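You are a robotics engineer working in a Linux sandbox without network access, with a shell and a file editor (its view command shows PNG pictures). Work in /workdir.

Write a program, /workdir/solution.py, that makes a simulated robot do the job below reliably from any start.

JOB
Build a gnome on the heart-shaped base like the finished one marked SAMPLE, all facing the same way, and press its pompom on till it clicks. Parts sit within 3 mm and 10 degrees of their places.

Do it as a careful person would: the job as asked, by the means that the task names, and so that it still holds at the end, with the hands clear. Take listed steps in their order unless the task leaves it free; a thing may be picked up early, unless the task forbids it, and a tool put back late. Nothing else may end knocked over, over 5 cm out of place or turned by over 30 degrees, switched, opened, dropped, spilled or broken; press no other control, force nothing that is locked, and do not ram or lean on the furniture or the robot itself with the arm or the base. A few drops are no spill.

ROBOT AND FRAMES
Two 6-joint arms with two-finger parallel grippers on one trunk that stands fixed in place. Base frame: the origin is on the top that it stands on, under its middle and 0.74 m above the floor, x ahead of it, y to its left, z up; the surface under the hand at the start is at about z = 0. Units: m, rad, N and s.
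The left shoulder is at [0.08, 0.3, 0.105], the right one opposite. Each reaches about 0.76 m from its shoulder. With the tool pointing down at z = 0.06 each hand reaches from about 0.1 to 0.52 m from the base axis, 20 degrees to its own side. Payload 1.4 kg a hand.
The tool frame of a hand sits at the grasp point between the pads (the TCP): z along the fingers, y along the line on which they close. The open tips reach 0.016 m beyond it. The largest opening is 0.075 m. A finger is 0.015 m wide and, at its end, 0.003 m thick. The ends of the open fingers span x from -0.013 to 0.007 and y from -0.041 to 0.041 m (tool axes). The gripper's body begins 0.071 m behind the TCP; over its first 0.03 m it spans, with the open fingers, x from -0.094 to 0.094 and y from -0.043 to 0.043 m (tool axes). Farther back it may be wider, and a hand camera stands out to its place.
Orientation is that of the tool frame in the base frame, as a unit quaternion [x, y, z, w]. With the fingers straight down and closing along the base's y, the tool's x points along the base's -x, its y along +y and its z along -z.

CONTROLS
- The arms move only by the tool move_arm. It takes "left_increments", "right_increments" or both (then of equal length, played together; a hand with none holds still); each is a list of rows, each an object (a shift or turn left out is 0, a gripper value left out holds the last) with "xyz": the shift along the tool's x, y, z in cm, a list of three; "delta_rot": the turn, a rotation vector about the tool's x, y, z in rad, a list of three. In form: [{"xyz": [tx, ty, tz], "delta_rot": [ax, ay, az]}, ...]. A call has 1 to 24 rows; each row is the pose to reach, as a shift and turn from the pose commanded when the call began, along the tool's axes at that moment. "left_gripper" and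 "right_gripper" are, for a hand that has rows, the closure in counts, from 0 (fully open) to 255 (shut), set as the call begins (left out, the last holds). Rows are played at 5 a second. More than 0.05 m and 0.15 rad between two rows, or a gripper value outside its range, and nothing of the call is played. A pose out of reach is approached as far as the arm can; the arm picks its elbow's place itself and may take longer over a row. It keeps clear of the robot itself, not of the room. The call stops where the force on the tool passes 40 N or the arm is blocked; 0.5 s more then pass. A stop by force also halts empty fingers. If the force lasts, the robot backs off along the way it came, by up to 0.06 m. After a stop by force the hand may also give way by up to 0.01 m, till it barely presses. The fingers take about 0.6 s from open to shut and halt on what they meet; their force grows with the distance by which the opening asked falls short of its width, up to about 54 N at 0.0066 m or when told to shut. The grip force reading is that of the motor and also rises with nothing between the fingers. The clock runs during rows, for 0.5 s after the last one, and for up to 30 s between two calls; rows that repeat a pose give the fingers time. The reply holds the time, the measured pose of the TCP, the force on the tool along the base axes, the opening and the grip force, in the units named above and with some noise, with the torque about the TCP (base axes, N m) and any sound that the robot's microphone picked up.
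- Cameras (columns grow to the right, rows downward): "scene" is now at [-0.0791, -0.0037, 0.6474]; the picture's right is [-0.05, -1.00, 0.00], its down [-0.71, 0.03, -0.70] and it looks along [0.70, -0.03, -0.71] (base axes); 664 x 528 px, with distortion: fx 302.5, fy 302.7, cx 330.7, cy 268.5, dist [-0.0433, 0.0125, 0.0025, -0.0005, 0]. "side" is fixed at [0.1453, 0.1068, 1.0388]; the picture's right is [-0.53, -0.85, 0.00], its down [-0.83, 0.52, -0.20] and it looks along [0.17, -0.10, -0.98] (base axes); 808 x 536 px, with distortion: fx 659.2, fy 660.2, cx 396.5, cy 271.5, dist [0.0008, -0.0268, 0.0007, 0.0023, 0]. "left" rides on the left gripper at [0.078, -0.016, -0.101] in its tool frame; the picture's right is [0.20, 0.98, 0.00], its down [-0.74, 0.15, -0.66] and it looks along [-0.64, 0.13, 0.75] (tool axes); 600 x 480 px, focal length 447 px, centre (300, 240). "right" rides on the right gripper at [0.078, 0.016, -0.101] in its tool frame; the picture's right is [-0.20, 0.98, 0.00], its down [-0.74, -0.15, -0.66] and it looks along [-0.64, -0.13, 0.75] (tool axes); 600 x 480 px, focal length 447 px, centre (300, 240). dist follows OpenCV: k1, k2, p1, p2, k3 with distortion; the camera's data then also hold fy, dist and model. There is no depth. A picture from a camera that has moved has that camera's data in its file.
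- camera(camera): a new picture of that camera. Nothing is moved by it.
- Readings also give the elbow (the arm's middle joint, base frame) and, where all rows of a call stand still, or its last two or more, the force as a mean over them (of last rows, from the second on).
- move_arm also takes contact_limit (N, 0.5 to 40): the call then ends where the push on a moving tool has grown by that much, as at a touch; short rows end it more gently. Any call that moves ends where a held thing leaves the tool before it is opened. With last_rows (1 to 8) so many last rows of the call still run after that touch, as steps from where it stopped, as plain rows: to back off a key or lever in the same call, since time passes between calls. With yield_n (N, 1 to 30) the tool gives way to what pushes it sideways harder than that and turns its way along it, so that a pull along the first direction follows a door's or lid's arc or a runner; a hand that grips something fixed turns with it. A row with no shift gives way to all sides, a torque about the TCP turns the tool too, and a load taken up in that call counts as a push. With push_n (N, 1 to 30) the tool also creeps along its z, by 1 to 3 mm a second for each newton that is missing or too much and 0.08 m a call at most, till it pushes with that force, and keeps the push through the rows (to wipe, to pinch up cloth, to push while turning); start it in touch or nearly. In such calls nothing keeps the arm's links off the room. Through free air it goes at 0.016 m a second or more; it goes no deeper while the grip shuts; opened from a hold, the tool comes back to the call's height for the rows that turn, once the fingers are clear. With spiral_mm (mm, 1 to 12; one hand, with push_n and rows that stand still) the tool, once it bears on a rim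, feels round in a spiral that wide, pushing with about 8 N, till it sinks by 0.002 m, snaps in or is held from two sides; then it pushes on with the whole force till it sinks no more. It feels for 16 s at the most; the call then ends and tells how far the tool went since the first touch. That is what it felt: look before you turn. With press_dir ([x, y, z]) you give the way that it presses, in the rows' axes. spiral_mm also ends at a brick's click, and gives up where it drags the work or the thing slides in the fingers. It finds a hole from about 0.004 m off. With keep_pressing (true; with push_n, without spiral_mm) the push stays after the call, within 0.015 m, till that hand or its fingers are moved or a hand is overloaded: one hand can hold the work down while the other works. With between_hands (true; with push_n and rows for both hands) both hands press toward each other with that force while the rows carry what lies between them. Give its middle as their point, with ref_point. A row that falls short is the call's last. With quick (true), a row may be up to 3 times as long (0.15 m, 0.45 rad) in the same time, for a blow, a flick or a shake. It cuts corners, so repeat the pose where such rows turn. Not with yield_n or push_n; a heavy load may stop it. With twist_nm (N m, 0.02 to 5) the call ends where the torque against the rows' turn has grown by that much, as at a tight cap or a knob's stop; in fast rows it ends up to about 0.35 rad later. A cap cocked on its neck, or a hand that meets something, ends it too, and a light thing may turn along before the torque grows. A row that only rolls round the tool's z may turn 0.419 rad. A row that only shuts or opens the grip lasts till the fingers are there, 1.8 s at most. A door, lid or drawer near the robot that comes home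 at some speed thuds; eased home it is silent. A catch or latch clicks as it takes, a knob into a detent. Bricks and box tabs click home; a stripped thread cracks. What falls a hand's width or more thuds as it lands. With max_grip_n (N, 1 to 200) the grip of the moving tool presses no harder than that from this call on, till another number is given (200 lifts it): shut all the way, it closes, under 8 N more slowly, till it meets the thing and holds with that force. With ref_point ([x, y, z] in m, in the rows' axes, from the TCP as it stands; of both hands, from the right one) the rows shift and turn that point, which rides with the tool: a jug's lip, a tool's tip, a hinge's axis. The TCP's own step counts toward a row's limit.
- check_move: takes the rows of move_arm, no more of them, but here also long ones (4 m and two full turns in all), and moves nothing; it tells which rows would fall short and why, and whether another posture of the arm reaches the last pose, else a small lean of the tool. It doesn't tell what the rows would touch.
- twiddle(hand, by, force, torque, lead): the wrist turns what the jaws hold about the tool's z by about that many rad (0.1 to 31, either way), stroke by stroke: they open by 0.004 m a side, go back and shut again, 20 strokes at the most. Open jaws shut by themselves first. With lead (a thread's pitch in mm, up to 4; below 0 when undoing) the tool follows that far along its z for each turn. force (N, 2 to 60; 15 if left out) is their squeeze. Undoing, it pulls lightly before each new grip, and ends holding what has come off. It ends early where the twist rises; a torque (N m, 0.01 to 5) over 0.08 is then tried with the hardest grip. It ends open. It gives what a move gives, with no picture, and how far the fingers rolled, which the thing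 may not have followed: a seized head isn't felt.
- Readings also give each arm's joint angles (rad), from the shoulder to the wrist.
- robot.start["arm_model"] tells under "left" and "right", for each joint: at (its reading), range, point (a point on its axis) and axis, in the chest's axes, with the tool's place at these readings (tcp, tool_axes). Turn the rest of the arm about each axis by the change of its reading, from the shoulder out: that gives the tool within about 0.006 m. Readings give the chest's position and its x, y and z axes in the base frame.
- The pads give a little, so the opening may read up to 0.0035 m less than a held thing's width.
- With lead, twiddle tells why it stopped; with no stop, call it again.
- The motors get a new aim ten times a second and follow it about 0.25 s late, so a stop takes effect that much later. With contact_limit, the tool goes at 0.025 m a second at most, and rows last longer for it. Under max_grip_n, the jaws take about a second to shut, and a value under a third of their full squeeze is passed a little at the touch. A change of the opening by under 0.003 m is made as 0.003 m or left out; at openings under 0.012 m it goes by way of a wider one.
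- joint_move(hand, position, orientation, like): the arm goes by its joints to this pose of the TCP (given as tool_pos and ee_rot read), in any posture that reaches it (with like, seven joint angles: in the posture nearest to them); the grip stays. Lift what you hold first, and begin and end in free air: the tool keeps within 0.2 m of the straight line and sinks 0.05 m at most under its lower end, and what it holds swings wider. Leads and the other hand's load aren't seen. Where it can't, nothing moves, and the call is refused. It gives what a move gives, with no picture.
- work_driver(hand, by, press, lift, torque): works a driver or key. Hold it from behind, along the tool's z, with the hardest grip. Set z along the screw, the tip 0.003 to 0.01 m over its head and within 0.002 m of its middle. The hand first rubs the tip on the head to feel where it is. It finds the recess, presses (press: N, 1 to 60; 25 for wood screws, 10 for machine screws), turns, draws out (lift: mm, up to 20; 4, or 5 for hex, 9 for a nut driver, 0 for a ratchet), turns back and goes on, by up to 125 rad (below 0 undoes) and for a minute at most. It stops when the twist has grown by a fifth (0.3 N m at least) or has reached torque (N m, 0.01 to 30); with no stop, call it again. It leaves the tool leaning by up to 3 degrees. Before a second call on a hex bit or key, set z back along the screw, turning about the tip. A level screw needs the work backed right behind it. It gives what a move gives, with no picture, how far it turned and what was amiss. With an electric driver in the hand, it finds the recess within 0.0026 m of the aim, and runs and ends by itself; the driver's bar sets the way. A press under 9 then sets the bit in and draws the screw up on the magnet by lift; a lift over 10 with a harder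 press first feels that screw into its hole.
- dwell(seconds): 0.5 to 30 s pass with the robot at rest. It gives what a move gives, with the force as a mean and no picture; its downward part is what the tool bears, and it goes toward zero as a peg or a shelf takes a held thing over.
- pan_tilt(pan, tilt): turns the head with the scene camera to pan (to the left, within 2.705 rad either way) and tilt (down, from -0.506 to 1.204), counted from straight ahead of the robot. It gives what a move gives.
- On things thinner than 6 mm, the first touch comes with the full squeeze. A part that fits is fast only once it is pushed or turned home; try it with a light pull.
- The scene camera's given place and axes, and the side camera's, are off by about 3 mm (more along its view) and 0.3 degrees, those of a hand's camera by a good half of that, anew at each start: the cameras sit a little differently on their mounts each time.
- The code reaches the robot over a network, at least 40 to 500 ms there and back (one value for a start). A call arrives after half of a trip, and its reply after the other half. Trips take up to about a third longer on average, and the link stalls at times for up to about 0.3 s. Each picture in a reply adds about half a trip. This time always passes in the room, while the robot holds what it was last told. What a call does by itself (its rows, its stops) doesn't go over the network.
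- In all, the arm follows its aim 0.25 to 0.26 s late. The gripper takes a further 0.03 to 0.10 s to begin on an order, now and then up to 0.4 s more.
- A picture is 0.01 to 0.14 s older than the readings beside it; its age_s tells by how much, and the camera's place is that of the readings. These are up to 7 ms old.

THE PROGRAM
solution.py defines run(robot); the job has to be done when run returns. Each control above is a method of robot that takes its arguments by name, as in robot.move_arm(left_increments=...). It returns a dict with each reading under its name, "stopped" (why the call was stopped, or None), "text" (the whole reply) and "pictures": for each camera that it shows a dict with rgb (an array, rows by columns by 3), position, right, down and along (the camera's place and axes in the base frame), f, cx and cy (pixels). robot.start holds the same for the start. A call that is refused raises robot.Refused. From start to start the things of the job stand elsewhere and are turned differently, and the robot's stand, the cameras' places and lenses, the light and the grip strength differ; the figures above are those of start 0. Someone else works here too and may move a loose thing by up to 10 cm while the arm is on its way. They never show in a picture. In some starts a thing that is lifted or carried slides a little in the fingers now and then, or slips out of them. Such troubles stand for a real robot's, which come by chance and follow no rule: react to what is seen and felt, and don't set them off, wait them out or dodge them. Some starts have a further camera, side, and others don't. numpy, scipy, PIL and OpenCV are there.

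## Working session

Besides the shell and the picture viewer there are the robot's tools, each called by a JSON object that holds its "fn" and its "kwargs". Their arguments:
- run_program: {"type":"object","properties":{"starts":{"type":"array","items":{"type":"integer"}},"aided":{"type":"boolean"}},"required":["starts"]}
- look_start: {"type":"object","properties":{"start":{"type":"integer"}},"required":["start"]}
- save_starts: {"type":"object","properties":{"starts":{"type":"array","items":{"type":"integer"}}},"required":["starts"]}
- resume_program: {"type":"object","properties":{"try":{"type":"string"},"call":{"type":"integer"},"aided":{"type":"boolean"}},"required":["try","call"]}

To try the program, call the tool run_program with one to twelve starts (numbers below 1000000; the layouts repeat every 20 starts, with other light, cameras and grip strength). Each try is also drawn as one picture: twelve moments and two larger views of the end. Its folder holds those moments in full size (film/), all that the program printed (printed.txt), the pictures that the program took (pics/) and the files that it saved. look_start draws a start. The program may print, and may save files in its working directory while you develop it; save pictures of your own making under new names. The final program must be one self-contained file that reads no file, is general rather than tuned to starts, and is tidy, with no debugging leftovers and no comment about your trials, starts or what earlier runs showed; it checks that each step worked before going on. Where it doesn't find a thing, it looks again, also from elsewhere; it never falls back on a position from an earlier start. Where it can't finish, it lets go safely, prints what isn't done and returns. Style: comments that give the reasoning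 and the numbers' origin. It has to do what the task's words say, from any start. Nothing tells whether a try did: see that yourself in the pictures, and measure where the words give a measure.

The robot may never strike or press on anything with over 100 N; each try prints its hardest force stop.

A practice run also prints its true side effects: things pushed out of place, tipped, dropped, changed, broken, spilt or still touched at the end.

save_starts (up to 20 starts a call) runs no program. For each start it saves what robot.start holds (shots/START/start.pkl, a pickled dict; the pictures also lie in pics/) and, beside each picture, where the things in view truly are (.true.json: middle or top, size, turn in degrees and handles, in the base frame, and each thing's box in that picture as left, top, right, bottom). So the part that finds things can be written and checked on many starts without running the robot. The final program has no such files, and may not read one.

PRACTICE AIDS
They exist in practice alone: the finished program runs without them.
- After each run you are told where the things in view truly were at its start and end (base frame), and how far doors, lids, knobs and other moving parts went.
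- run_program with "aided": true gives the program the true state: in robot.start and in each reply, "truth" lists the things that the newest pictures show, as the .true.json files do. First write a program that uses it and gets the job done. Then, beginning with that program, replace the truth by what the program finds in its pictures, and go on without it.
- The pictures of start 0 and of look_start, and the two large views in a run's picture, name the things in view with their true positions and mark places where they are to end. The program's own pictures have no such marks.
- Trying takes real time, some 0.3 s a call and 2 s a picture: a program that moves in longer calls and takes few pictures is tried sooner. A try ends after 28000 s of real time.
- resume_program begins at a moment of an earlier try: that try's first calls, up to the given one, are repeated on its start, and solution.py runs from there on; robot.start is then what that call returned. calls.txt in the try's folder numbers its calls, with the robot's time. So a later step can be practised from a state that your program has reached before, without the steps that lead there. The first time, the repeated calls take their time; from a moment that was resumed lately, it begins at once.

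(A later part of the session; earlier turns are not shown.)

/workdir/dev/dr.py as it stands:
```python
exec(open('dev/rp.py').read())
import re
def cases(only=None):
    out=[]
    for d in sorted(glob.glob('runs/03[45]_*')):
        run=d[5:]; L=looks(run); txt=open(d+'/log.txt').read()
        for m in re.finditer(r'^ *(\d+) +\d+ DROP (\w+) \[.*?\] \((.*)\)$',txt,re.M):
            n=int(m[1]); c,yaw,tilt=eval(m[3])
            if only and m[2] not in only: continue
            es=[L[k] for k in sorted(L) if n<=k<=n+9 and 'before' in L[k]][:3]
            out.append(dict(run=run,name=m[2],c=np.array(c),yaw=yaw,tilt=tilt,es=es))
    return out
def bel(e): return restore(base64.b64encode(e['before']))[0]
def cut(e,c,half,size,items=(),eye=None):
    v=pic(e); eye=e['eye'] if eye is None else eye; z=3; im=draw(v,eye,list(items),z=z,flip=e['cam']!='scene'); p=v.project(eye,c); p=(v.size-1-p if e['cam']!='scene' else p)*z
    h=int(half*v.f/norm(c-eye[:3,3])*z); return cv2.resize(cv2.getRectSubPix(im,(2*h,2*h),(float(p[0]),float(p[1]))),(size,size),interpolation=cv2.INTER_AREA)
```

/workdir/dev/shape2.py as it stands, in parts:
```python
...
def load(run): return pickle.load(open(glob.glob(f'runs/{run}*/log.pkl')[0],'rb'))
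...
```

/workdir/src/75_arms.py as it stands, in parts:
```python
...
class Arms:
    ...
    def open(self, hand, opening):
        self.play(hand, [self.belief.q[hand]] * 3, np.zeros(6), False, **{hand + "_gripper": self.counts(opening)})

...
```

{"fn": "run_program", "kwargs": {"starts": [32,33,34,35,36,37,38,39], "aided": true}}

```text
start 32: the program ran to its end; ended at 543 s after 341 calls; force stops 0; side effects: none; picture: runs/039_start32/film.png
truly, at the start (base frame, m): gnome base middle [0.341, -0.064, 0.064], turned 152.0 degrees; gnome shoe block middle [0.297, 0.305, 0.023], turned -90.0 degrees; gnome body middle [0.395, 0.215, 0.043], turned -90.0 degrees; gnome beard middle [0.395, 0.305, 0.052], turned -90.0 degrees; gnome nose middle [0.175, 0.1, 0.013], turned 146.0 degrees; gnome hat middle [0.383, -0.371, 0.075], turned -101.0 degrees; heart stake middle [0.421, -0.276, 0.054], turned -101.0 degrees; pink pompom middle [0.299, -0.278, 0.04], turned -101.0 degrees; beard board middle [0.345, 0.26, 0.041], turned -90.0 degrees; hat board middle [0.34, -0.306, 0.014], turned -101.0 degrees; sample gnome middle [0.604, -0.189, 0.121], turned -94.0 degrees
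truly, at the end (base frame, m): gnome base middle [0.405, -0.075, 0.064], turned -93.0 degrees; gnome shoe block middle [0.411, -0.061, 0.028], turned -93.0 degrees; gnome body middle [0.424, -0.062, 0.064], turned -95.0 degrees; gnome beard middle [0.414, -0.061, 0.074], turned -95.0 degrees; gnome nose middle [0.39, -0.059, 0.105], turned 83.0 degrees; gnome hat middle [0.424, -0.062, 0.15], turned -93.0 degrees; heart stake middle [0.434, -0.129, 0.058], turned -93.0 degrees; pink pompom middle [0.424, -0.062, 0.2], turned -78.0 degrees; hat board middle [0.34, -0.306, 0.014], turned -101.0 degrees; beard board middle [0.344, 0.26, 0.041], turned -90.0 degrees
 34   95 TROUBLE the right camera doesn't show the base where it should be
341  544 == END None

start 33: the program ran to its end; ended at 705 s after 375 calls; force stops 0; side effects: none; picture: runs/039_start33/film.png
truly, at the start (base frame, m): gnome base middle [0.316, 0.003, 0.064], turned 49.0 degrees; gnome shoe block middle [0.297, 0.355, 0.023], turned -90.0 degrees; gnome body middle [0.395, 0.265, 0.043], turned -90.0 degrees; gnome beard middle [0.395, 0.355, 0.052], turned -90.0 degrees; gnome nose middle [0.196, 0.176, 0.013], turned 39.0 degrees; gnome hat middle [0.382, -0.32, 0.075], turned -81.0 degrees; heart stake middle [0.387, -0.219, 0.054], turned -81.0 degrees; pink pompom middle [0.272, -0.261, 0.04], turned -81.0 degrees; beard board middle [0.345, 0.31, 0.041], turned -90.0 degrees; hat board middle [0.32, -0.274, 0.014], turned -81.0 degrees; sample gnome middle [0.564, -0.187, 0.121], turned -84.0 degrees
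truly, at the end (base frame, m): gnome base middle [0.322, 0.008, 0.064], turned -85.0 degrees; gnome shoe block middle [0.326, 0.022, 0.028], turned -84.0 degrees; gnome body middle [0.339, 0.023, 0.064], turned -84.0 degrees; gnome beard middle [0.328, 0.023, 0.074], turned -85.0 degrees; gnome nose middle [0.305, 0.021, 0.105], turned -6.0 degrees; gnome hat middle [0.338, 0.024, 0.15], turned -86.0 degrees; heart stake middle [0.356, -0.041, 0.058], turned -85.0 degrees; pink pompom middle [0.338, 0.024, 0.2], turned -54.0 degrees; beard board middle [0.344, 0.31, 0.041], turned -90.0 degrees; hat board middle [0.32, -0.274, 0.014], turned -81.0 degrees
375  704 == END None

start 34: the program ran to its end; ended at 610 s after 363 calls; force stops 0; side effects: none; picture: runs/039_start34/film.png
truly, at the start (base frame, m): gnome base middle [0.336, 0.029, 0.064], turned 177.0 degrees; gnome shoe block middle [0.301, 0.367, 0.023], turned -101.0 degrees; gnome body middle [0.38, 0.261, 0.043], turned -101.0 degrees; gnome beard middle [0.397, 0.349, 0.052], turned -101.0 degrees; gnome nose middle [0.204, 0.07, 0.013], turned 17.0 degrees; gnome hat middle [0.374, -0.291, 0.075], turned -71.0 degrees; heart stake middle [0.359, -0.19, 0.054], turned -71.0 degrees; pink pompom middle [0.255, -0.253, 0.04], turned -71.0 degrees; beard board middle [0.34, 0.314, 0.041], turned -101.0 degrees; hat board middle [0.304, -0.257, 0.014], turned -71.0 degrees; sample gnome middle [0.586, -0.139, 0.121], turned -117.0 degrees
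truly, at the end (base frame, m): gnome base middle [0.404, 0.089, 0.064], turned -117.0 degrees; gnome shoe block middle [0.415, 0.099, 0.028], turned -117.0 degrees; gnome body middle [0.426, 0.093, 0.064], turned -117.0 degrees; gnome beard middle [0.417, 0.098, 0.074], turned -116.0 degrees; gnome nose middle [0.396, 0.109, 0.105], turned 53.0 degrees; gnome hat middle [0.427, 0.094, 0.15], turned -116.0 degrees; heart stake middle [0.405, 0.03, 0.058], turned -116.0 degrees; pink pompom middle [0.426, 0.094, 0.2], turned -26.0 degrees; beard board middle [0.339, 0.314, 0.041], turned -101.0 degrees; hat board middle [0.304, -0.257, 0.014], turned -71.0 degrees
 31   86 TROUBLE the left camera doesn't show the base where it should be
363  610 == END None

start 35: the program ran to its end; ended at 1012 s after 505 calls; force stops 0; side effects: none; picture: runs/039_start35/film.png
truly, at the start (base frame, m): gnome base middle [0.26, -0.064, 0.064], turned -46.0 degrees; gnome shoe block middle [0.25, 0.267, 0.023], turned -98.0 degrees; gnome body middle [0.335, 0.165, 0.043], turned -98.0 degrees; gnome beard middle [0.347, 0.254, 0.052], turned -98.0 degrees; gnome nose middle [0.231, 0.179, 0.02], turned -98.0 degrees; gnome hat middle [0.32, -0.427, 0.075], turned -102.0 degrees; heart stake middle [0.36, -0.333, 0.054], turned -102.0 degrees; pink pompom middle [0.238, -0.333, 0.04], turned -102.0 degrees; beard board middle [0.291, 0.217, 0.041], turned -98.0 degrees; hat board middle [0.278, -0.362, 0.014], turned -102.0 degrees; sample gnome middle [0.562, -0.296, 0.121], turned -95.0 degrees
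truly, at the end (base frame, m): gnome base middle [0.264, -0.066, 0.064], turned -94.0 degrees; gnome shoe block middle [0.27, -0.052, 0.028], turned -94.0 degrees; gnome body middle [0.283, -0.053, 0.064], turned -94.0 degrees; gnome beard middle [0.273, -0.052, 0.074], turned -94.0 degrees; gnome nose middle [0.25, -0.051, 0.105], turned -78.0 degrees; gnome hat middle [0.283, -0.053, 0.15], turned -97.0 degrees; heart stake middle [0.29, -0.12, 0.058], turned -94.0 degrees; pink pompom middle [0.283, -0.053, 0.2], turned -95.0 degrees; hat board middle [0.278, -0.362, 0.014], turned -102.0 degrees; beard board middle [0.291, 0.217, 0.041], turned -98.0 degrees; sample gnome middle [0.562, -0.296, 0.121], turned -95.0 degrees
 65  139 !! stopped in row 10 (left hand): the held thing left the tool; the commanded pose is now the measured one 
 65  139 TROUBLE the left arm was stopped: stopped in row 10 (left hand): the held thing left the tool; the commanded pose is now the measured one
220  469 TROUBLE the left arm can't reach its aim
296  627 TROUBLE the right arm met something
305  658 TROUBLE the right arm met something
314  690 TROUBLE the right arm met something
505 1012 == END None

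start 36: the program ran to its end; ended at 823 s after 511 calls; force stops 0; side effects: none; picture: runs/039_start36/film.png
truly, at the start (base frame, m): gnome base middle [0.353, -0.159, 0.064], turned 67.0 degrees; gnome shoe block middle [0.296, 0.261, 0.023], turned -102.0 degrees; gnome body middle [0.373, 0.152, 0.043], turned -102.0 degrees; gnome beard middle [0.392, 0.24, 0.052], turned -102.0 degrees; gnome nose middle [0.31, -0.012, 0.013], turned 117.0 degrees; gnome hat middle [0.397, -0.489, 0.075], turned -95.0 degrees; heart stake middle [0.424, -0.391, 0.054], turned -95.0 degrees; pink pompom middle [0.303, -0.406, 0.04], turned -95.0 degrees; beard board middle [0.333, 0.207, 0.041], turned -102.0 degrees; hat board middle [0.347, -0.429, 0.014], turned -95.0 degrees; sample gnome middle [0.621, -0.215, 0.121], turned -84.0 degrees
truly, at the end (base frame, m): gnome base middle [0.349, -0.153, 0.064], turned -85.0 degrees; gnome shoe block middle [0.353, -0.139, 0.028], turned -85.0 degrees; gnome body middle [0.366, -0.138, 0.064], turned -84.0 degrees; gnome beard middle [0.356, -0.139, 0.074], turned -84.0 degrees; gnome nose middle [0.333, -0.141, 0.105], turned 156.0 degrees; gnome hat middle [0.366, -0.137, 0.15], turned -84.0 degrees; heart stake middle [0.384, -0.202, 0.058], turned -84.0 degrees; pink pompom middle [0.366, -0.137, 0.2], turned -55.0 degrees; hat board middle [0.347, -0.429, 0.014], turned -95.0 degrees; beard board middle [0.332, 0.207, 0.041], turned -102.0 degrees
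163  316 TROUBLE the left arm met something
511  822 == END None

start 37: the program ran to its end; ended at 121 s after 84 calls; force stops 0; side effects: none; picture: runs/039_start37/film.png
truly, at the start (base frame, m): gnome base middle [0.268, -0.095, 0.064], turned -76.0 degrees; gnome shoe block middle [0.247, 0.255, 0.023], turned -90.0 degrees; gnome body middle [0.345, 0.165, 0.043], turned -90.0 degrees; gnome beard middle [0.345, 0.255, 0.052], turned -90.0 degrees; gnome nose middle [0.105, -0.017, 0.013], turned 100.0 degrees; gnome hat middle [0.318, -0.461, 0.075], turned -106.0 degrees; heart stake middle [0.364, -0.371, 0.054], turned -106.0 degrees; pink pompom middle [0.243, -0.362, 0.04], turned -106.0 degrees; beard board middle [0.295, 0.21, 0.041], turned -90.0 degrees; sample gnome middle [0.529, -0.333, 0.121], turned -76.0 degrees; hat board middle [0.28, -0.393, 0.014], turned -106.0 degrees
truly, at the end (base frame, m): gnome base middle [0.268, -0.095, 0.064], turned -76.0 degrees; gnome shoe block middle [0.247, 0.255, 0.023], turned -90.0 degrees; gnome body middle [0.345, 0.165, 0.043], turned -90.0 degrees; gnome beard middle [0.345, 0.255, 0.052], turned -90.0 degrees; gnome nose middle [0.105, -0.017, 0.013], turned 100.0 degrees; gnome hat middle [0.318, -0.461, 0.075], turned -106.0 degrees; heart stake middle [0.364, -0.371, 0.054], turned -106.0 degrees; pink pompom middle [0.243, -0.362, 0.04], turned -106.0 degrees; hat board middle [0.28, -0.393, 0.014], turned -106.0 degrees; beard board middle [0.295, 0.21, 0.041], turned -90.0 degrees; sample gnome middle [0.529, -0.333, 0.121], turned -76.0 degrees
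 14   25 TROUBLE the base can't be found
 24   38 TROUBLE the base can't be found
 34   52 TROUBLE the base can't be found
 44   66 TROUBLE the base can't be found
 54   79 TROUBLE the base can't be found
 64   93 TROUBLE the base can't be found
 74  106 TROUBLE the base can't be found
 84  120 TROUBLE the base can't be found
 84  120 == END the base can't be found

start 38: the program ran to its end; ended at 723 s after 384 calls; force stops 0; side effects: none; picture: runs/039_start38/film.png
truly, at the start (base frame, m): gnome base middle [0.363, -0.055, 0.064], turned -176.0 degrees; gnome shoe block middle [0.297, 0.312, 0.023], turned -92.0 degrees; gnome body middle [0.391, 0.218, 0.043], turned -92.0 degrees; gnome beard middle [0.394, 0.308, 0.052], turned -92.0 degrees; gnome nose middle [0.379, 0.059, 0.013], turned 10.0 degrees; gnome hat middle [0.361, -0.368, 0.075], turned -93.0 degrees; heart stake middle [0.386, -0.27, 0.054], turned -93.0 degrees; pink pompom middle [0.265, -0.288, 0.04], turned -93.0 degrees; beard board middle [0.343, 0.265, 0.041], turned -92.0 degrees; hat board middle [0.309, -0.31, 0.014], turned -93.0 degrees; sample gnome middle [0.594, -0.277, 0.121], turned -63.0 degrees
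truly, at the end (base frame, m): gnome base middle [0.35, -0.065, 0.064], turned -64.0 degrees; gnome shoe block middle [0.349, -0.05, 0.028], turned -63.0 degrees; gnome body middle [0.36, -0.044, 0.064], turned -65.0 degrees; gnome beard middle [0.351, -0.049, 0.074], turned -64.0 degrees; gnome nose middle [0.33, -0.059, 0.105], turned 5.0 degrees; gnome hat middle [0.36, -0.044, 0.15], turned -64.0 degrees; heart stake middle [0.399, -0.098, 0.058], turned -63.0 degrees; pink pompom middle [0.36, -0.044, 0.2], turned -79.0 degrees; hat board middle [0.309, -0.31, 0.014], turned -93.0 degrees; beard board middle [0.342, 0.265, 0.041], turned -92.0 degrees; sample gnome middle [0.594, -0.277, 0.121], turned -63.0 degrees
.opening, [posture(0)]) | belief.barred += [(hand, q)] * (norm(q - parked(hand)) > 0.2) | TypeError: can't multiply sequence by non-int of type 'numpy.bool' | 
 64  190 Traceback olution.py", line 2642, in work | try: return _work(b) | File "solution.py", line 2524, in work | self.insert(name, self.fetch(name)) | File "solution.py", line 2367, in fetch | self.pick(name, plan) | File "solution.py", line 2328, in pick | self.take(name, plan) | File "solution.py", line 2298, in take | arms.go(hand, posture(LIFT), plan.opening, [posture(0)]) | belief.barred += [(hand, q)] * (norm(q - parked(hand)) > 0.2) | TypeError: can't multiply sequence by non-int of type 'numpy.bool' | 
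384  723 == END None

start 39: the program ran to its end; ended at 751 s after 407 calls; force stops 0; side effects: none; picture: runs/039_start39/film.png
truly, at the start (base frame, m): gnome base middle [0.312, -0.039, 0.064], turned 37.0 degrees; gnome shoe block middle [0.247, 0.355, 0.023], turned -90.0 degrees; gnome body middle [0.345, 0.265, 0.043], turned -90.0 degrees; gnome beard middle [0.345, 0.355, 0.052], turned -90.0 degrees; gnome nose middle [0.231, 0.115, 0.013], turned 17.0 degrees; gnome hat middle [0.303, -0.429, 0.075], turned -122.0 degrees; heart stake middle [0.372, -0.354, 0.054], turned -122.0 degrees; pink pompom middle [0.257, -0.312, 0.04], turned -122.0 degrees; beard board middle [0.295, 0.31, 0.041], turned -90.0 degrees; hat board middle [0.285, -0.353, 0.014], turned -122.0 degrees; sample gnome middle [0.528, -0.224, 0.121], turned -89.0 degrees
truly, at the end (base frame, m): gnome base middle [0.312, -0.038, 0.064], turned -90.0 degrees; gnome shoe block middle [0.319, -0.025, 0.028], turned -90.0 degrees; gnome body middle [0.331, -0.024, 0.064], turned -88.0 degrees; gnome beard middle [0.321, -0.024, 0.074], turned -91.0 degrees; gnome nose middle [0.297, -0.023, 0.105], turned -14.0 degrees; gnome hat middle [0.33, -0.025, 0.15], turned -90.0 degrees; heart stake middle [0.342, -0.09, 0.058], turned -90.0 degrees; pink pompom middle [0.33, -0.025, 0.2], turned -47.0 degrees; beard board middle [0.295, 0.309, 0.041], turned -90.0 degrees; hat board middle [0.285, -0.353, 0.014], turned -122.0 degrees; sample gnome middle [0.528, -0.224, 0.121], turned -89.0 degrees
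 58  143 !! stopped in row 5 (left hand): the held thing left the tool; the commanded pose is now the measured one 
 58  143 TROUBLE the left arm was stopped: stopped in row 5 (left hand): the held thing left the tool; the commanded pose is now the measured one
 67  164 TROUBLE the left arm can't reach its aim
407  751 == END None
```

```bash
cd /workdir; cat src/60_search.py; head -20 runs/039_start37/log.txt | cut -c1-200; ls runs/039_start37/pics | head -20
```

```text
# ---------------------------------------------------------------- search
# Colours are log(red / green), log(green / blue) and log brightness, each less that of the
# grey table, which takes out the light and the camera's cast. Given are mean and deviation.

COLOURS = {"base": ((0.11, 0.24, 0.18), (0.05, 0.06, 0.28)), "board": ((0.20, 0.335, -0.1), (0.05, 0.06, 0.25)),
           "shoes": ((0.03, 0, -1.1), (0.12, 0.12, 0.35)), "body": ((0.05, -0.08, 0), (0.06, 0.04, 0.25)),
           "beard": ((0, 0, 0.33), (0.06, 0.06, 0.18)), "nose": ((0.17, 0.16, 0.19), (0.06, 0.06, 0.25)),
           "stake": ((0.54, -0.17, -0.07), (0.15, 0.08, 0.3)), "hat": ((0.75, -0.05, -0.44), (0.25, 0.12, 0.35)),
           "pompom": ((0.24, -0.12, 0.25), (0.1, 0.06, 0.3)), "plinth": ((-0.045, -0.085, -0.23), (0.04, 0.04, 0.25))}


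def heart_paint(height):
    edge = mirrored(HEART)[::2] - [0, 10]
    return [("base", 1, level(np.vstack([0.85 * edge, 0.4 * edge]) + [0, 10], height)),
            ("base", -1, level(1.2 * edge + [0, 10], height))]


def board_paint(height):
    edge = np.vstack([rectangle(190, 200), rectangle(190, 70), rectangle(70, 200)])
    return [("board", 1, level(0.87 * edge, height)), ("board", -1, level(1.2 * edge, height))]


# Points of each thing that have its colour (weight 1), and points round it that do not (-1).
PAINT = {
    "base": heart_paint(20),
    "sample": heart_paint(50) + [("hat", 1, np.array([(*POST, z) for z in (150, 165, 180, 195)])),
                                 ("plinth", 1, level(mirrored([[40, -75], [80, -75], [80, -45]]), 30))],
    "beard board": board_paint(15),
    "hat board": board_paint(28),
}
# The middle of what has a part's colour, and a radius in millimetres that has it from any side.
CORES = {name: (np.array(core) * MM, radius) for name, core, radius in (
    ("shoes", (0, -12, 8), 15), ("body", (0, 0, 26), 18), ("beard", (0, -14, 0), 14), ("nose", (0, 0, 16), 5),
    ("stake", (0, 0, 85), 13), ("hat", (0, 0, 28), 15), ("pompom", (0, 0, 11.5), 7))}
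ROUND = ("body", "nose", "hat", "pompom")
NEAREST_WALL = 0.46
TABLE_TOP = np.mgrid[0:0.68:0.004, -0.58:0.58:0.004]


def ground(belief, spots):
    """Height of what a part would lie on at each spot: the table, or the flat top of a board, plate or plinth."""
    height = np.zeros(len(spots))
    for name in set(FIXTURES) & set(belief.local):
        local = put(inv(belief.pose(name)), level(spots, 0))[:, :2]
        for piece in MODELS[name]:
            top = piece.points[:, 2].max()
            if not piece.drawn and top < 0.06:
                height = np.maximum(height, top * (piece.distance(level(local, top - MM)) < 0))
    return height


def find_wall(belief, picture):
    """The y of the wall on the left, less 5 mm. It meets the table in an edge along x, beyond the board."""
    corners = put(belief.pose("beard board"), MODELS["beard board"][0].points)
    nearest = max(NEAREST_WALL, corners[:, 1].max() + 0.04)
    x, y = np.mgrid[0.2:0.67:0.005, nearest - 0.01:0.72:0.002]
    pixels = picture.project(belief.pose("scene camera"), np.dstack([x, y, 0 * x]))
    colours = cv2.remap(np.log(np.float32(picture.rgb) + 4), np.float32(pixels), None, cv2.INTER_LINEAR)
    steps = (colours[:, 3:] - colours[:, :-3]) * picture.inside(pixels[:, 3:], 12)[..., None]
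    # Shadows are soft, so only a step that its neighbours lack counts. An arm's outline crosses just here and there.
    sharp = steps[:, 6:-6] - (steps[:, 12:] + steps[:, :-12]) / 2
    strength = norm(sharp.clip(-0.06, 0.06).mean(0), 1)
    return y[0, strength.argmax()] + 0.005 if strength.max() > 0.015 else nearest


class Search:
    """Looks for one thing by its colours, in those parts of a picture that no other thing explains."""

    def __init__(self, belief, picture, camera, name, before=None):
        """`before` are the colours of an earlier picture from the same place: what is unchanged counts less."""
        self.belief, self.picture, self.camera, self.name = belief, picture, camera, name
        self.eye = belief.pose(camera)
        # A board is nearly square: the parts on it tell its front.
        self.paint = PAINT.get(name, []) + [
            (part, 0.3, CORES[part][0] / MM + level(circle(0.7 * CORES[part][1], corners=6), 0) + spot)
            for part, (board, spot) in STOCK.items() if board == name and belief.parent.get(part, name) == name]
        logs = np.log(cv2.GaussianBlur(picture.rgb.astype(np.float32), (0, 0), 1) + 4)
        colours = np.dstack([logs[..., 0] - logs[..., 1], logs[..., 1] - logs[..., 2], logs.mean(2)])
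        # Most of the table is bare, so the median is its own colour.
        spots, free = TABLE_TOP[:, 25::5, 30:-30:5].reshape(2, -1).T, self.unexplained()
        pixels = picture.project(self.eye, level(spots[ground(belief, spots) == 0], 0))
        u, v = pixels[picture.inside(pixels)].astype(int).T
        self.colours = colours = colours - np.median(colours[v, u] if len(u) else colours[0], 0)
        if before is not None:
            free *= (norm((colours - before) / (0.06, 0.06, 0.2), 2) ** 2).clip(0.3, 1)
        self.likeness = {key: free * np.exp(-0.5 * (((colours - mean) / deviation) ** 2).sum(2))
                         for key, (mean, deviation) in COLOURS.items()}

    def unexplained(self):
        belief, free = self.belief, np.ones(self.picture.rgb.shape[:2], np.float32)
        for other in set(belief.things() + ["left fingers", "right fingers"]) - set(belief.family(self.name)):
            for piece in belief.model(other):
                # A part may lie on a board, plate or plinth.
                if self.name in SEAT and other in FIXTURES and piece.points[:, 2].max() < 0.06:
                    continue
                points = put(belief.pose(other), piece.points)
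                if ((points - self.eye[:3, 3]) @ self.eye[:3, 2]).min() > 0.01:
                    cv2.fillConvexPoly(free, cv2.convexHull(np.int32(self.picture.project(self.eye, points))), 0)
        for x, y, z, radius in np.vstack([link_spheres(hand, belief.q[hand]) for hand in SIDE]):
            depth = ([x, y, z] - self.eye[:3, 3]) @ self.eye[:3, 2]
            if depth > 0.1:
                u, v = self.picture.project(self.eye, np.array([x, y, z]))
                cv2.circle(free, (int(u), int(v)), int(radius * self.picture.f / depth), 0, -1)
        return free

    def share(self, paint, spots, R):
        """How much of the paint is seen if the thing stands at each of the spots, turned by R."""
        total = 0
        for colour, weight, points in paint:
            pixels = self.picture.project(self.eye, spots[:, None] + points @ R.T * MM)
            u, v = np.round(pixels).astype(int).clip(0, self.picture.size - 1).T
            total = total + weight * (self.likeness[colour][v, u].T * self.picture.inside(pixels, 0)).mean(1)
        return total / sum(weight for _, weight, _ in paint if weight > 0)

    def blobs(self, poses):
        """The few likeliest places of a part's core, however it lies: anywhere low, or as in one of the poses."""
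        core, radius = CORES[self.name]
        spots = TABLE_TOP.reshape(2, -1).T
        spots = np.vstack([level(spots, 0) + np.outer(ground(self.belief, spots) + 0.012, UP),
                           *(put(T, [core]) for T in poses)])
        disc = level(circle(radius, corners=8), 0)
        paint = [(self.name, 1, np.vstack([disc, 0.4 * disc])), (self.name, -0.7, 3.5 * disc)]
        scores = self.share(paint, spots, self.eye[:3, :3])
        pixels, found = self.picture.project(self.eye, spots), []
        while len(found) < 3 and scores.max() > 0.08:
            found.append(spots[scores.argmax()])
            scores[norm(pixels - pixels[scores.argmax()], 1) < (0.03 + 4 * radius * MM) * self.picture.f] = 0
        return found

    def places(self):
        """The few poses on the table in which a board, the base or the sample has its colours best."""
        spots, yaws = level(TABLE_TOP[:, ::2, ::2].reshape(2, -1).T, 0), np.arange(36) * 10 * DEG
        rough = np.max([self.share(self.paint, spots, rot_z(yaw)) for yaw in yaws[::6]], 0)
        spots = spots[np.argsort(-rough)[:800]]
        scores = np.array([self.share(self.paint, spots, rot_z(yaw)) for yaw in yaws])
        found = []
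        while len(found) < 5 and scores.max() > 0.2:
            k, i = np.unravel_index(scores.argmax(), scores.shape)
            found.append((scores[k, i], standing(*spots[i], yaws[k])))
            scores[np.ix_(abs(wrap(yaws - yaws[k])) < 25 * DEG, norm(spots - spots[i], 1) < 0.02)] = 0
        return found

    def best(self):
        """The likeliest of those poses, as the edges decide, or None."""
        doubt, screens, rated = np.diag(sigmas((5, 5, 0.5), (0.2, 0.2, 7)) ** 2), self.belief.screens(self.name), []
        for share, T in self.places():
            match = Match(self.picture, self.eye, MODELS[self.name], T, doubt, screens)
            if match.quality > 0.45:
                rated.append((share + match.quality, nudged(T, match.twist)))
        return max(rated, key=lambda entry: entry[0])[1] if rated else None


  1    1   move l 2 at [398 295 133] err [-0.2 -0.8 -0.4] F [-5.0, -0.3, -1.9] w 75.0 
  2    2   move r 1 at [ 398 -296  130] err [0.6 0.9 0.8] F [-4.3, 0.2, -1.2] w 75.0 
  3    6   move l 11 at [222 361 220] err [1.8 1.0 0.3] F [1.4, 0.5, 1.9] w 75.0 
  4   10   move r 13 at [ 241 -440  211] err [ 0.8 -0.6  0.7] F [0.6, -0.4, 1.9] w 75.0 
 14   25 TROUBLE the base can't be found
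 24   38 TROUBLE the base can't be found
 34   52 TROUBLE the base can't be found
 44   66 TROUBLE the base can't be found
 54   79 TROUBLE the base can't be found
 64   93 TROUBLE the base can't be found
 74  106 TROUBLE the base can't be found
 84  120 TROUBLE the base can't be found
 84  120 == END the base can't be found
000_left.json
000_left.png
000_right.json
000_right.png
000_scene.json
000_scene.png
000_side.json
000_side.png
008_scene.json
008_scene.png
011_scene.json
011_scene.png
013_scene.json
013_scene.png
015_scene.json
015_scene.png
017_scene.json
017_scene.png
019_scene.json
019_scene.png
```

```bash
cd /workdir; cat dev/shape2.py | head -40; python3 - <<'E'
import cv2,numpy as np
a=[cv2.imread(f'runs/039_start37/pics/{n}_scene.png') for n in ('008','011')]
cv2.imwrite('v/a.png',np.hstack(a))
E
```

```text
import glob,pickle,json,time,re
for f in sorted(glob.glob('src/[1-8]*.py')): exec(open(f).read())
np.set_printoptions(precision=3,suppress=True,linewidth=170)
A=np.array
def load(run): return pickle.load(open(glob.glob(f'runs/{run}*/log.pkl')[0],'rb'))
def truth(r):
    t=r['truth']; t=t['things'] if isinstance(t,dict) else t
    return {o['name']:o for o in t}
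def true_pose(o): return standing(o['centre'][0],o['centre'][1],o['foot_top_z'][0],o['yaw']*DEG)
def tooltf(read,h): return pose(Rotation.from_quat(read[h+'_ee_rot']).as_matrix(),read[h+'_tool_pos'])
def tile(ims,cols,out='a',sc=1):
    ims=list(ims)
    while len(ims)%cols: ims.append(ims[0]*0)
    im=np.vstack([np.hstack(ims[i:i+cols]) for i in range(0,len(ims),cols)])
    cv2.imwrite(f'v/{out}.png',cv2.resize(im,None,fx=sc,fy=sc,interpolation=cv2.INTER_AREA))
def draw(v,C,items,others=(),z=2,flip=True):
    im=cv2.resize(v.rgb[...,::-1],None,fx=z,fy=z,interpolation=cv2.INTER_CUBIC)
    for i,(m,T) in enumerate(items):
        W,uv,n,I=outline(v,C,m,T,list(others)+[(a,b,1e-4) for j,(a,b) in enumerate(items) if j!=i])
        if not len(W): continue
        d,w=v.probe(uv,n,1.2)
        for p,ww in zip((uv+.5)*z-.5,w): cv2.circle(im,tuple(np.round(p*8).astype(int)),8,(0,200,0) if ww>.3 else (255,0,255),-1,cv2.LINE_AA,3)
    return im[::-1,::-1].copy() if flip else im
def snap_cam(D,its,reach):
    v,C=D['v'],D['C']; o=[outline(v,C,m,T,D.get('occ',lambda C:[])(C)) for m,T in its]; uv=np.vstack([a[1] for a in o]); n=np.vstack([a[2] for a in o])
    S=v.slide(uv,n,reach); y,x=np.unravel_index(S.argmax(),S.shape); v._nearness=None
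    a,b=[C[:3,:3]@unit(np.r_[(uv.mean(0)+s-v.centre)/v.f,1]) for s in (0,A([x,y])-reach)]
    D['C']=nudged(C,np.r_[0,0,0,np.cross(b,a)]); return A([x,y])-reach,S.max()
def fit_shape(build,par,free,data,sigs=(3,2,1.5,1,1,1),pw=.3):
    p0=dict(par)
    for sg in sigs:
        n=len(free); H=np.eye(n)*pw; g=pw*A([p0[k]-par[k] for k in free],float); back=[]; tot=[]
        I0=build(par); Ip=[build({**par,k:par[k]+.02}) for k in free]
        for D in data:
            v,C=D['v'],D['C']; Js=[];ds=[];ws=[]
            its=D['pick'](I0); itp=[D['pick'](P) for P in Ip]
            for i,(m,T) in enumerate(its):
                ot=D.get('occ',lambda C:[])(C)+[(a,b,1e-4) for j,(a,b) in enumerate(its) if j!=i]
                W,uv,nn,I=outline(v,C,m,T,ot)
                if not len(W): continue
```

View /workdir/v/a.png

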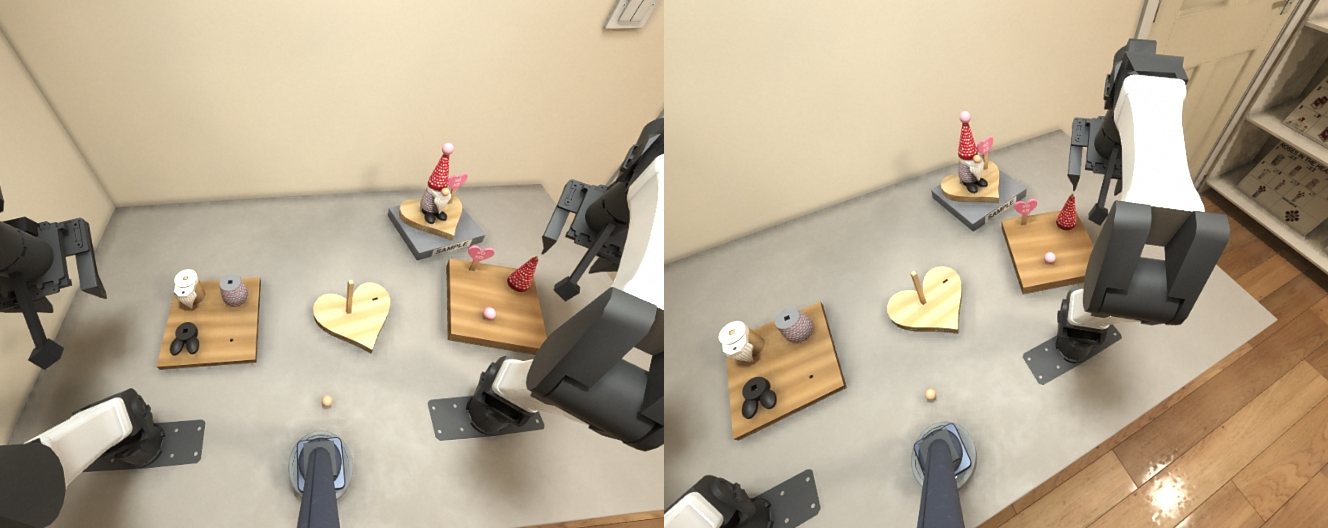

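```bash
cd /workdir; python3 - <<'E'
import cv2,numpy as np
a=cv2.imread('runs/039_start37/pics/008_scene.png')[...,::-1]
for n,(u,v) in dict(base=(370,320),base2=(330,310),table=(300,380),board=(220,330),nose=(327,400),samplebase=(412,212)).items(): print(n,a[v-1:v+2,u-1:u+2].reshape(-1,3).mean(0))
E
ls shots | tr '\n' ' '; ls shots/3 shots/3/pics; cat dev/t35.py; python3 -c "
import json;d=json.load(open('shots/3/pics/000_scene.true.json'));print(str(d)[:900])"
```

```text
base [255.         255.         213.44444444]
base2 [254.88888889 252.22222222 191.55555556]
table [217.66666667 211.         194.44444444]
board [225.66666667 181.22222222 121.22222222]
nose [255.         254.33333333 201.88888889]
samplebase [248.88888889 214.88888889 156.66666667]
0 1 10 11 12 13 14 15 16 17 18 19 2 3 4 5 6 7 8 9 shots/3:
pics
start.pkl

shots/3/pics:
000_left.json
000_left.png
000_left.true.json
000_right.json
000_right.png
000_right.true.json
000_scene.json
000_scene.png
000_scene.true.json
000_side.json
000_side.png
000_side.true.json
exec(open('dev/dr.py').read())
for k in cases():
    e=k['es'][0]; b=bel(e); B=b.belief; n=k['name']; first=next(iter(looks(k['run']).values()))
    ref=Search(B,pic(first),'scene camera',n).colours
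    F=Search(B,pic(e),'scene camera',n,ref).blobs([B.pose(STOCK[n][0])@offset(STOCK[n][1])]); v=pic(e); eye=B.pose('scene camera')
    print(k['run'][9:],n,k['tilt'],' '.join('%.0f'%(norm(v.project(eye,p)-v.project(eye,k['c']))) for p in F),end=' | ')
{'time_s': 0.0, 'things': [{'name': 'gnome base', 'centre': [0.315, -0.006, 0.064], 'size': [0.17, 0.154, 0.128], 'yaw': -99.0, 'tilt': 0, 'foot_top_z': [0.0, 0.128], 'box': [294, 243, 367, 315]}, {'name': 'gnome shoe block', 'centre': [0.249, 0.313, 0.023], 'size': [0.056, 0.067, 0.016], 'yaw': -92.0, 'tilt': 0, 'foot_top_z': [0.015, 0.031], 'box': [164, 294, 192, 324]}, {'name': 'gnome body', 'centre': [0.343, 0.22, 0.043], 'size': [0.055, 0.055, 0.055], 'yaw': -92.0, 'tilt': 0, 'foot_top_z': [0.015, 0.07], 'box': [215, 251, 243, 282]}, {'name': 'gnome beard', 'centre': [0.347, 0.31, 0.052], 'size': [0.045, 0.065, 0.059], 'yaw': -92.0, 'tilt': 0, 'foot_top_z': [0.022, 0.081], 'box': [172, 244, 197, 281]}, {'name': 'gnome nose', 'centre': [0.292, -0.146, 0.013], 'size': [0.019, 0.019, 0.025], 'yaw': -110.0, 'tilt': 0, 'foot_top_z': [0.0, 0.025], 'box': [387, 286, 395, 294]}, {'name': 'g
```

{"fn": "save_starts", "kwargs": {"starts": [40,41,42,43,44,45,46,47,48,49,50,51,52,53,54,55,56,57,58,59]}}

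```text
shots/40: start.pkl, pics/000_scene.true.json, pics/000_right.true.json, pics/000_left.true.json, pics/000_side.true.json
shots/41: start.pkl, pics/000_scene.true.json, pics/000_right.true.json, pics/000_left.true.json, pics/000_side.true.json
shots/42: start.pkl, pics/000_scene.true.json, pics/000_right.true.json, pics/000_left.true.json, pics/000_side.true.json
shots/43: start.pkl, pics/000_scene.true.json, pics/000_right.true.json, pics/000_left.true.json, pics/000_side.true.json
shots/44: start.pkl, pics/000_scene.true.json, pics/000_right.true.json, pics/000_left.true.json, pics/000_side.true.json
shots/45: start.pkl, pics/000_scene.true.json, pics/000_right.true.json, pics/000_left.true.json, pics/000_side.true.json
shots/46: start.pkl, pics/000_scene.true.json, pics/000_right.true.json, pics/000_left.true.json, pics/000_side.true.json
shots/47: start.pkl, pics/000_scene.true.json, pics/000_right.true.json, pics/000_left.true.json, pics/000_side.true.json
shots/48: start.pkl, pics/000_scene.true.json, pics/000_right.true.json, pics/000_left.true.json, pics/000_side.true.json
shots/49: start.pkl, pics/000_scene.true.json, pics/000_right.true.json, pics/000_left.true.json, pics/000_side.true.json
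shots/50: start.pkl, pics/000_scene.true.json, pics/000_right.true.json, pics/000_left.true.json, pics/000_side.true.json
shots/51: start.pkl, pics/000_scene.true.json, pics/000_right.true.json, pics/000_left.true.json, pics/000_side.true.json
shots/52: start.pkl, pics/000_scene.true.json, pics/000_right.true.json, pics/000_left.true.json, pics/000_side.true.json
shots/53: start.pkl, pics/000_scene.true.json, pics/000_right.true.json, pics/000_left.true.json, pics/000_side.true.json
shots/54: start.pkl, pics/000_scene.true.json, pics/000_right.true.json, pics/000_left.true.json, pics/000_side.true.json
shots/55: start.pkl, pics/000_scene.true.json, pics/000_right.true.json, pics/000_left.true.json, pics/000_side.true.json
shots/56: start.pkl, pics/000_scene.true.json, pics/000_right.true.json, pics/000_left.true.json, pics/000_side.true.json
shots/57: start.pkl, pics/000_scene.true.json, pics/000_right.true.json, pics/000_left.true.json, pics/000_side.true.json
shots/58: start.pkl, pics/000_scene.true.json, pics/000_right.true.json, pics/000_left.true.json, pics/000_side.true.json
shots/59: start.pkl, pics/000_scene.true.json, pics/000_right.true.json, pics/000_left.true.json, pics/000_side.true.json
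```

{"fn": "save_starts", "kwargs": {"starts": [60,61,62,63,64,65,66,67,68,69,70,71,72,73,74,75,76,77,78,79]}}

```text
shots/60: start.pkl, pics/000_scene.true.json, pics/000_right.true.json, pics/000_left.true.json, pics/000_side.true.json
shots/61: start.pkl, pics/000_scene.true.json, pics/000_right.true.json, pics/000_left.true.json, pics/000_side.true.json
shots/62: start.pkl, pics/000_scene.true.json, pics/000_right.true.json, pics/000_left.true.json, pics/000_side.true.json
shots/63: start.pkl, pics/000_scene.true.json, pics/000_right.true.json, pics/000_left.true.json, pics/000_side.true.json
shots/64: start.pkl, pics/000_scene.true.json, pics/000_right.true.json, pics/000_left.true.json, pics/000_side.true.json
shots/65: start.pkl, pics/000_scene.true.json, pics/000_right.true.json, pics/000_left.true.json, pics/000_side.true.json
shots/66: start.pkl, pics/000_scene.true.json, pics/000_right.true.json, pics/000_left.true.json, pics/000_side.true.json
shots/67: start.pkl, pics/000_scene.true.json, pics/000_right.true.json, pics/000_left.true.json, pics/000_side.true.json
shots/68: start.pkl, pics/000_scene.true.json, pics/000_right.true.json, pics/000_left.true.json, pics/000_side.true.json
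shots/69: start.pkl, pics/000_scene.true.json, pics/000_right.true.json, pics/000_left.true.json, pics/000_side.true.json
shots/70: start.pkl, pics/000_scene.true.json, pics/000_right.true.json, pics/000_left.true.json, pics/000_side.true.json
shots/71: start.pkl, pics/000_scene.true.json, pics/000_right.true.json, pics/000_left.true.json, pics/000_side.true.json
shots/72: start.pkl, pics/000_scene.true.json, pics/000_right.true.json, pics/000_left.true.json, pics/000_side.true.json
shots/73: start.pkl, pics/000_scene.true.json, pics/000_right.true.json, pics/000_left.true.json, pics/000_side.true.json
shots/74: start.pkl, pics/000_scene.true.json, pics/000_right.true.json, pics/000_left.true.json, pics/000_side.true.json
shots/75: start.pkl, pics/000_scene.true.json, pics/000_right.true.json, pics/000_left.true.json, pics/000_side.true.json
shots/76: start.pkl, pics/000_scene.true.json, pics/000_right.true.json, pics/000_left.true.json, pics/000_side.true.json
shots/77: start.pkl, pics/000_scene.true.json, pics/000_right.true.json, pics/000_left.true.json, pics/000_side.true.json
shots/78: start.pkl, pics/000_scene.true.json, pics/000_right.true.json, pics/000_left.true.json, pics/000_side.true.json
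shots/79: start.pkl, pics/000_scene.true.json, pics/000_right.true.json, pics/000_left.true.json, pics/000_side.true.json
```

{"fn": "save_starts", "kwargs": {"starts": [80,81,82,83,84,85,86,87,88,89,90,91,92,93,94,95,96,97,98,37]}}

```text
shots/80: start.pkl, pics/000_scene.true.json, pics/000_right.true.json, pics/000_left.true.json, pics/000_side.true.json
shots/81: start.pkl, pics/000_scene.true.json, pics/000_right.true.json, pics/000_left.true.json, pics/000_side.true.json
shots/82: start.pkl, pics/000_scene.true.json, pics/000_right.true.json, pics/000_left.true.json, pics/000_side.true.json
shots/83: start.pkl, pics/000_scene.true.json, pics/000_right.true.json, pics/000_left.true.json, pics/000_side.true.json
shots/84: start.pkl, pics/000_scene.true.json, pics/000_right.true.json, pics/000_left.true.json, pics/000_side.true.json
shots/85: start.pkl, pics/000_scene.true.json, pics/000_right.true.json, pics/000_left.true.json, pics/000_side.true.json
shots/86: start.pkl, pics/000_scene.true.json, pics/000_right.true.json, pics/000_left.true.json, pics/000_side.true.json
shots/87: start.pkl, pics/000_scene.true.json, pics/000_right.true.json, pics/000_left.true.json, pics/000_side.true.json
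shots/88: start.pkl, pics/000_scene.true.json, pics/000_right.true.json, pics/000_left.true.json, pics/000_side.true.json
shots/89: start.pkl, pics/000_scene.true.json, pics/000_right.true.json, pics/000_left.true.json, pics/000_side.true.json
shots/90: start.pkl, pics/000_scene.true.json, pics/000_right.true.json, pics/000_left.true.json, pics/000_side.true.json
shots/91: start.pkl, pics/000_scene.true.json, pics/000_right.true.json, pics/000_left.true.json, pics/000_side.true.json
shots/92: start.pkl, pics/000_scene.true.json, pics/000_right.true.json, pics/000_left.true.json, pics/000_side.true.json
shots/93: start.pkl, pics/000_scene.true.json, pics/000_right.true.json, pics/000_left.true.json, pics/000_side.true.json
shots/94: start.pkl, pics/000_scene.true.json, pics/000_right.true.json, pics/000_left.true.json, pics/000_side.true.json
shots/95: start.pkl, pics/000_scene.true.json, pics/000_right.true.json, pics/000_left.true.json, pics/000_side.true.json
shots/96: start.pkl, pics/000_scene.true.json, pics/000_right.true.json, pics/000_left.true.json, pics/000_side.true.json
shots/97: start.pkl, pics/000_scene.true.json, pics/000_right.true.json, pics/000_left.true.json, pics/000_side.true.json
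shots/98: start.pkl, pics/000_scene.true.json, pics/000_right.true.json, pics/000_left.true.json, pics/000_side.true.json
shots/37: start.pkl, pics/000_scene.true.json, pics/000_right.true.json, pics/000_left.true.json, pics/000_side.true.json
```

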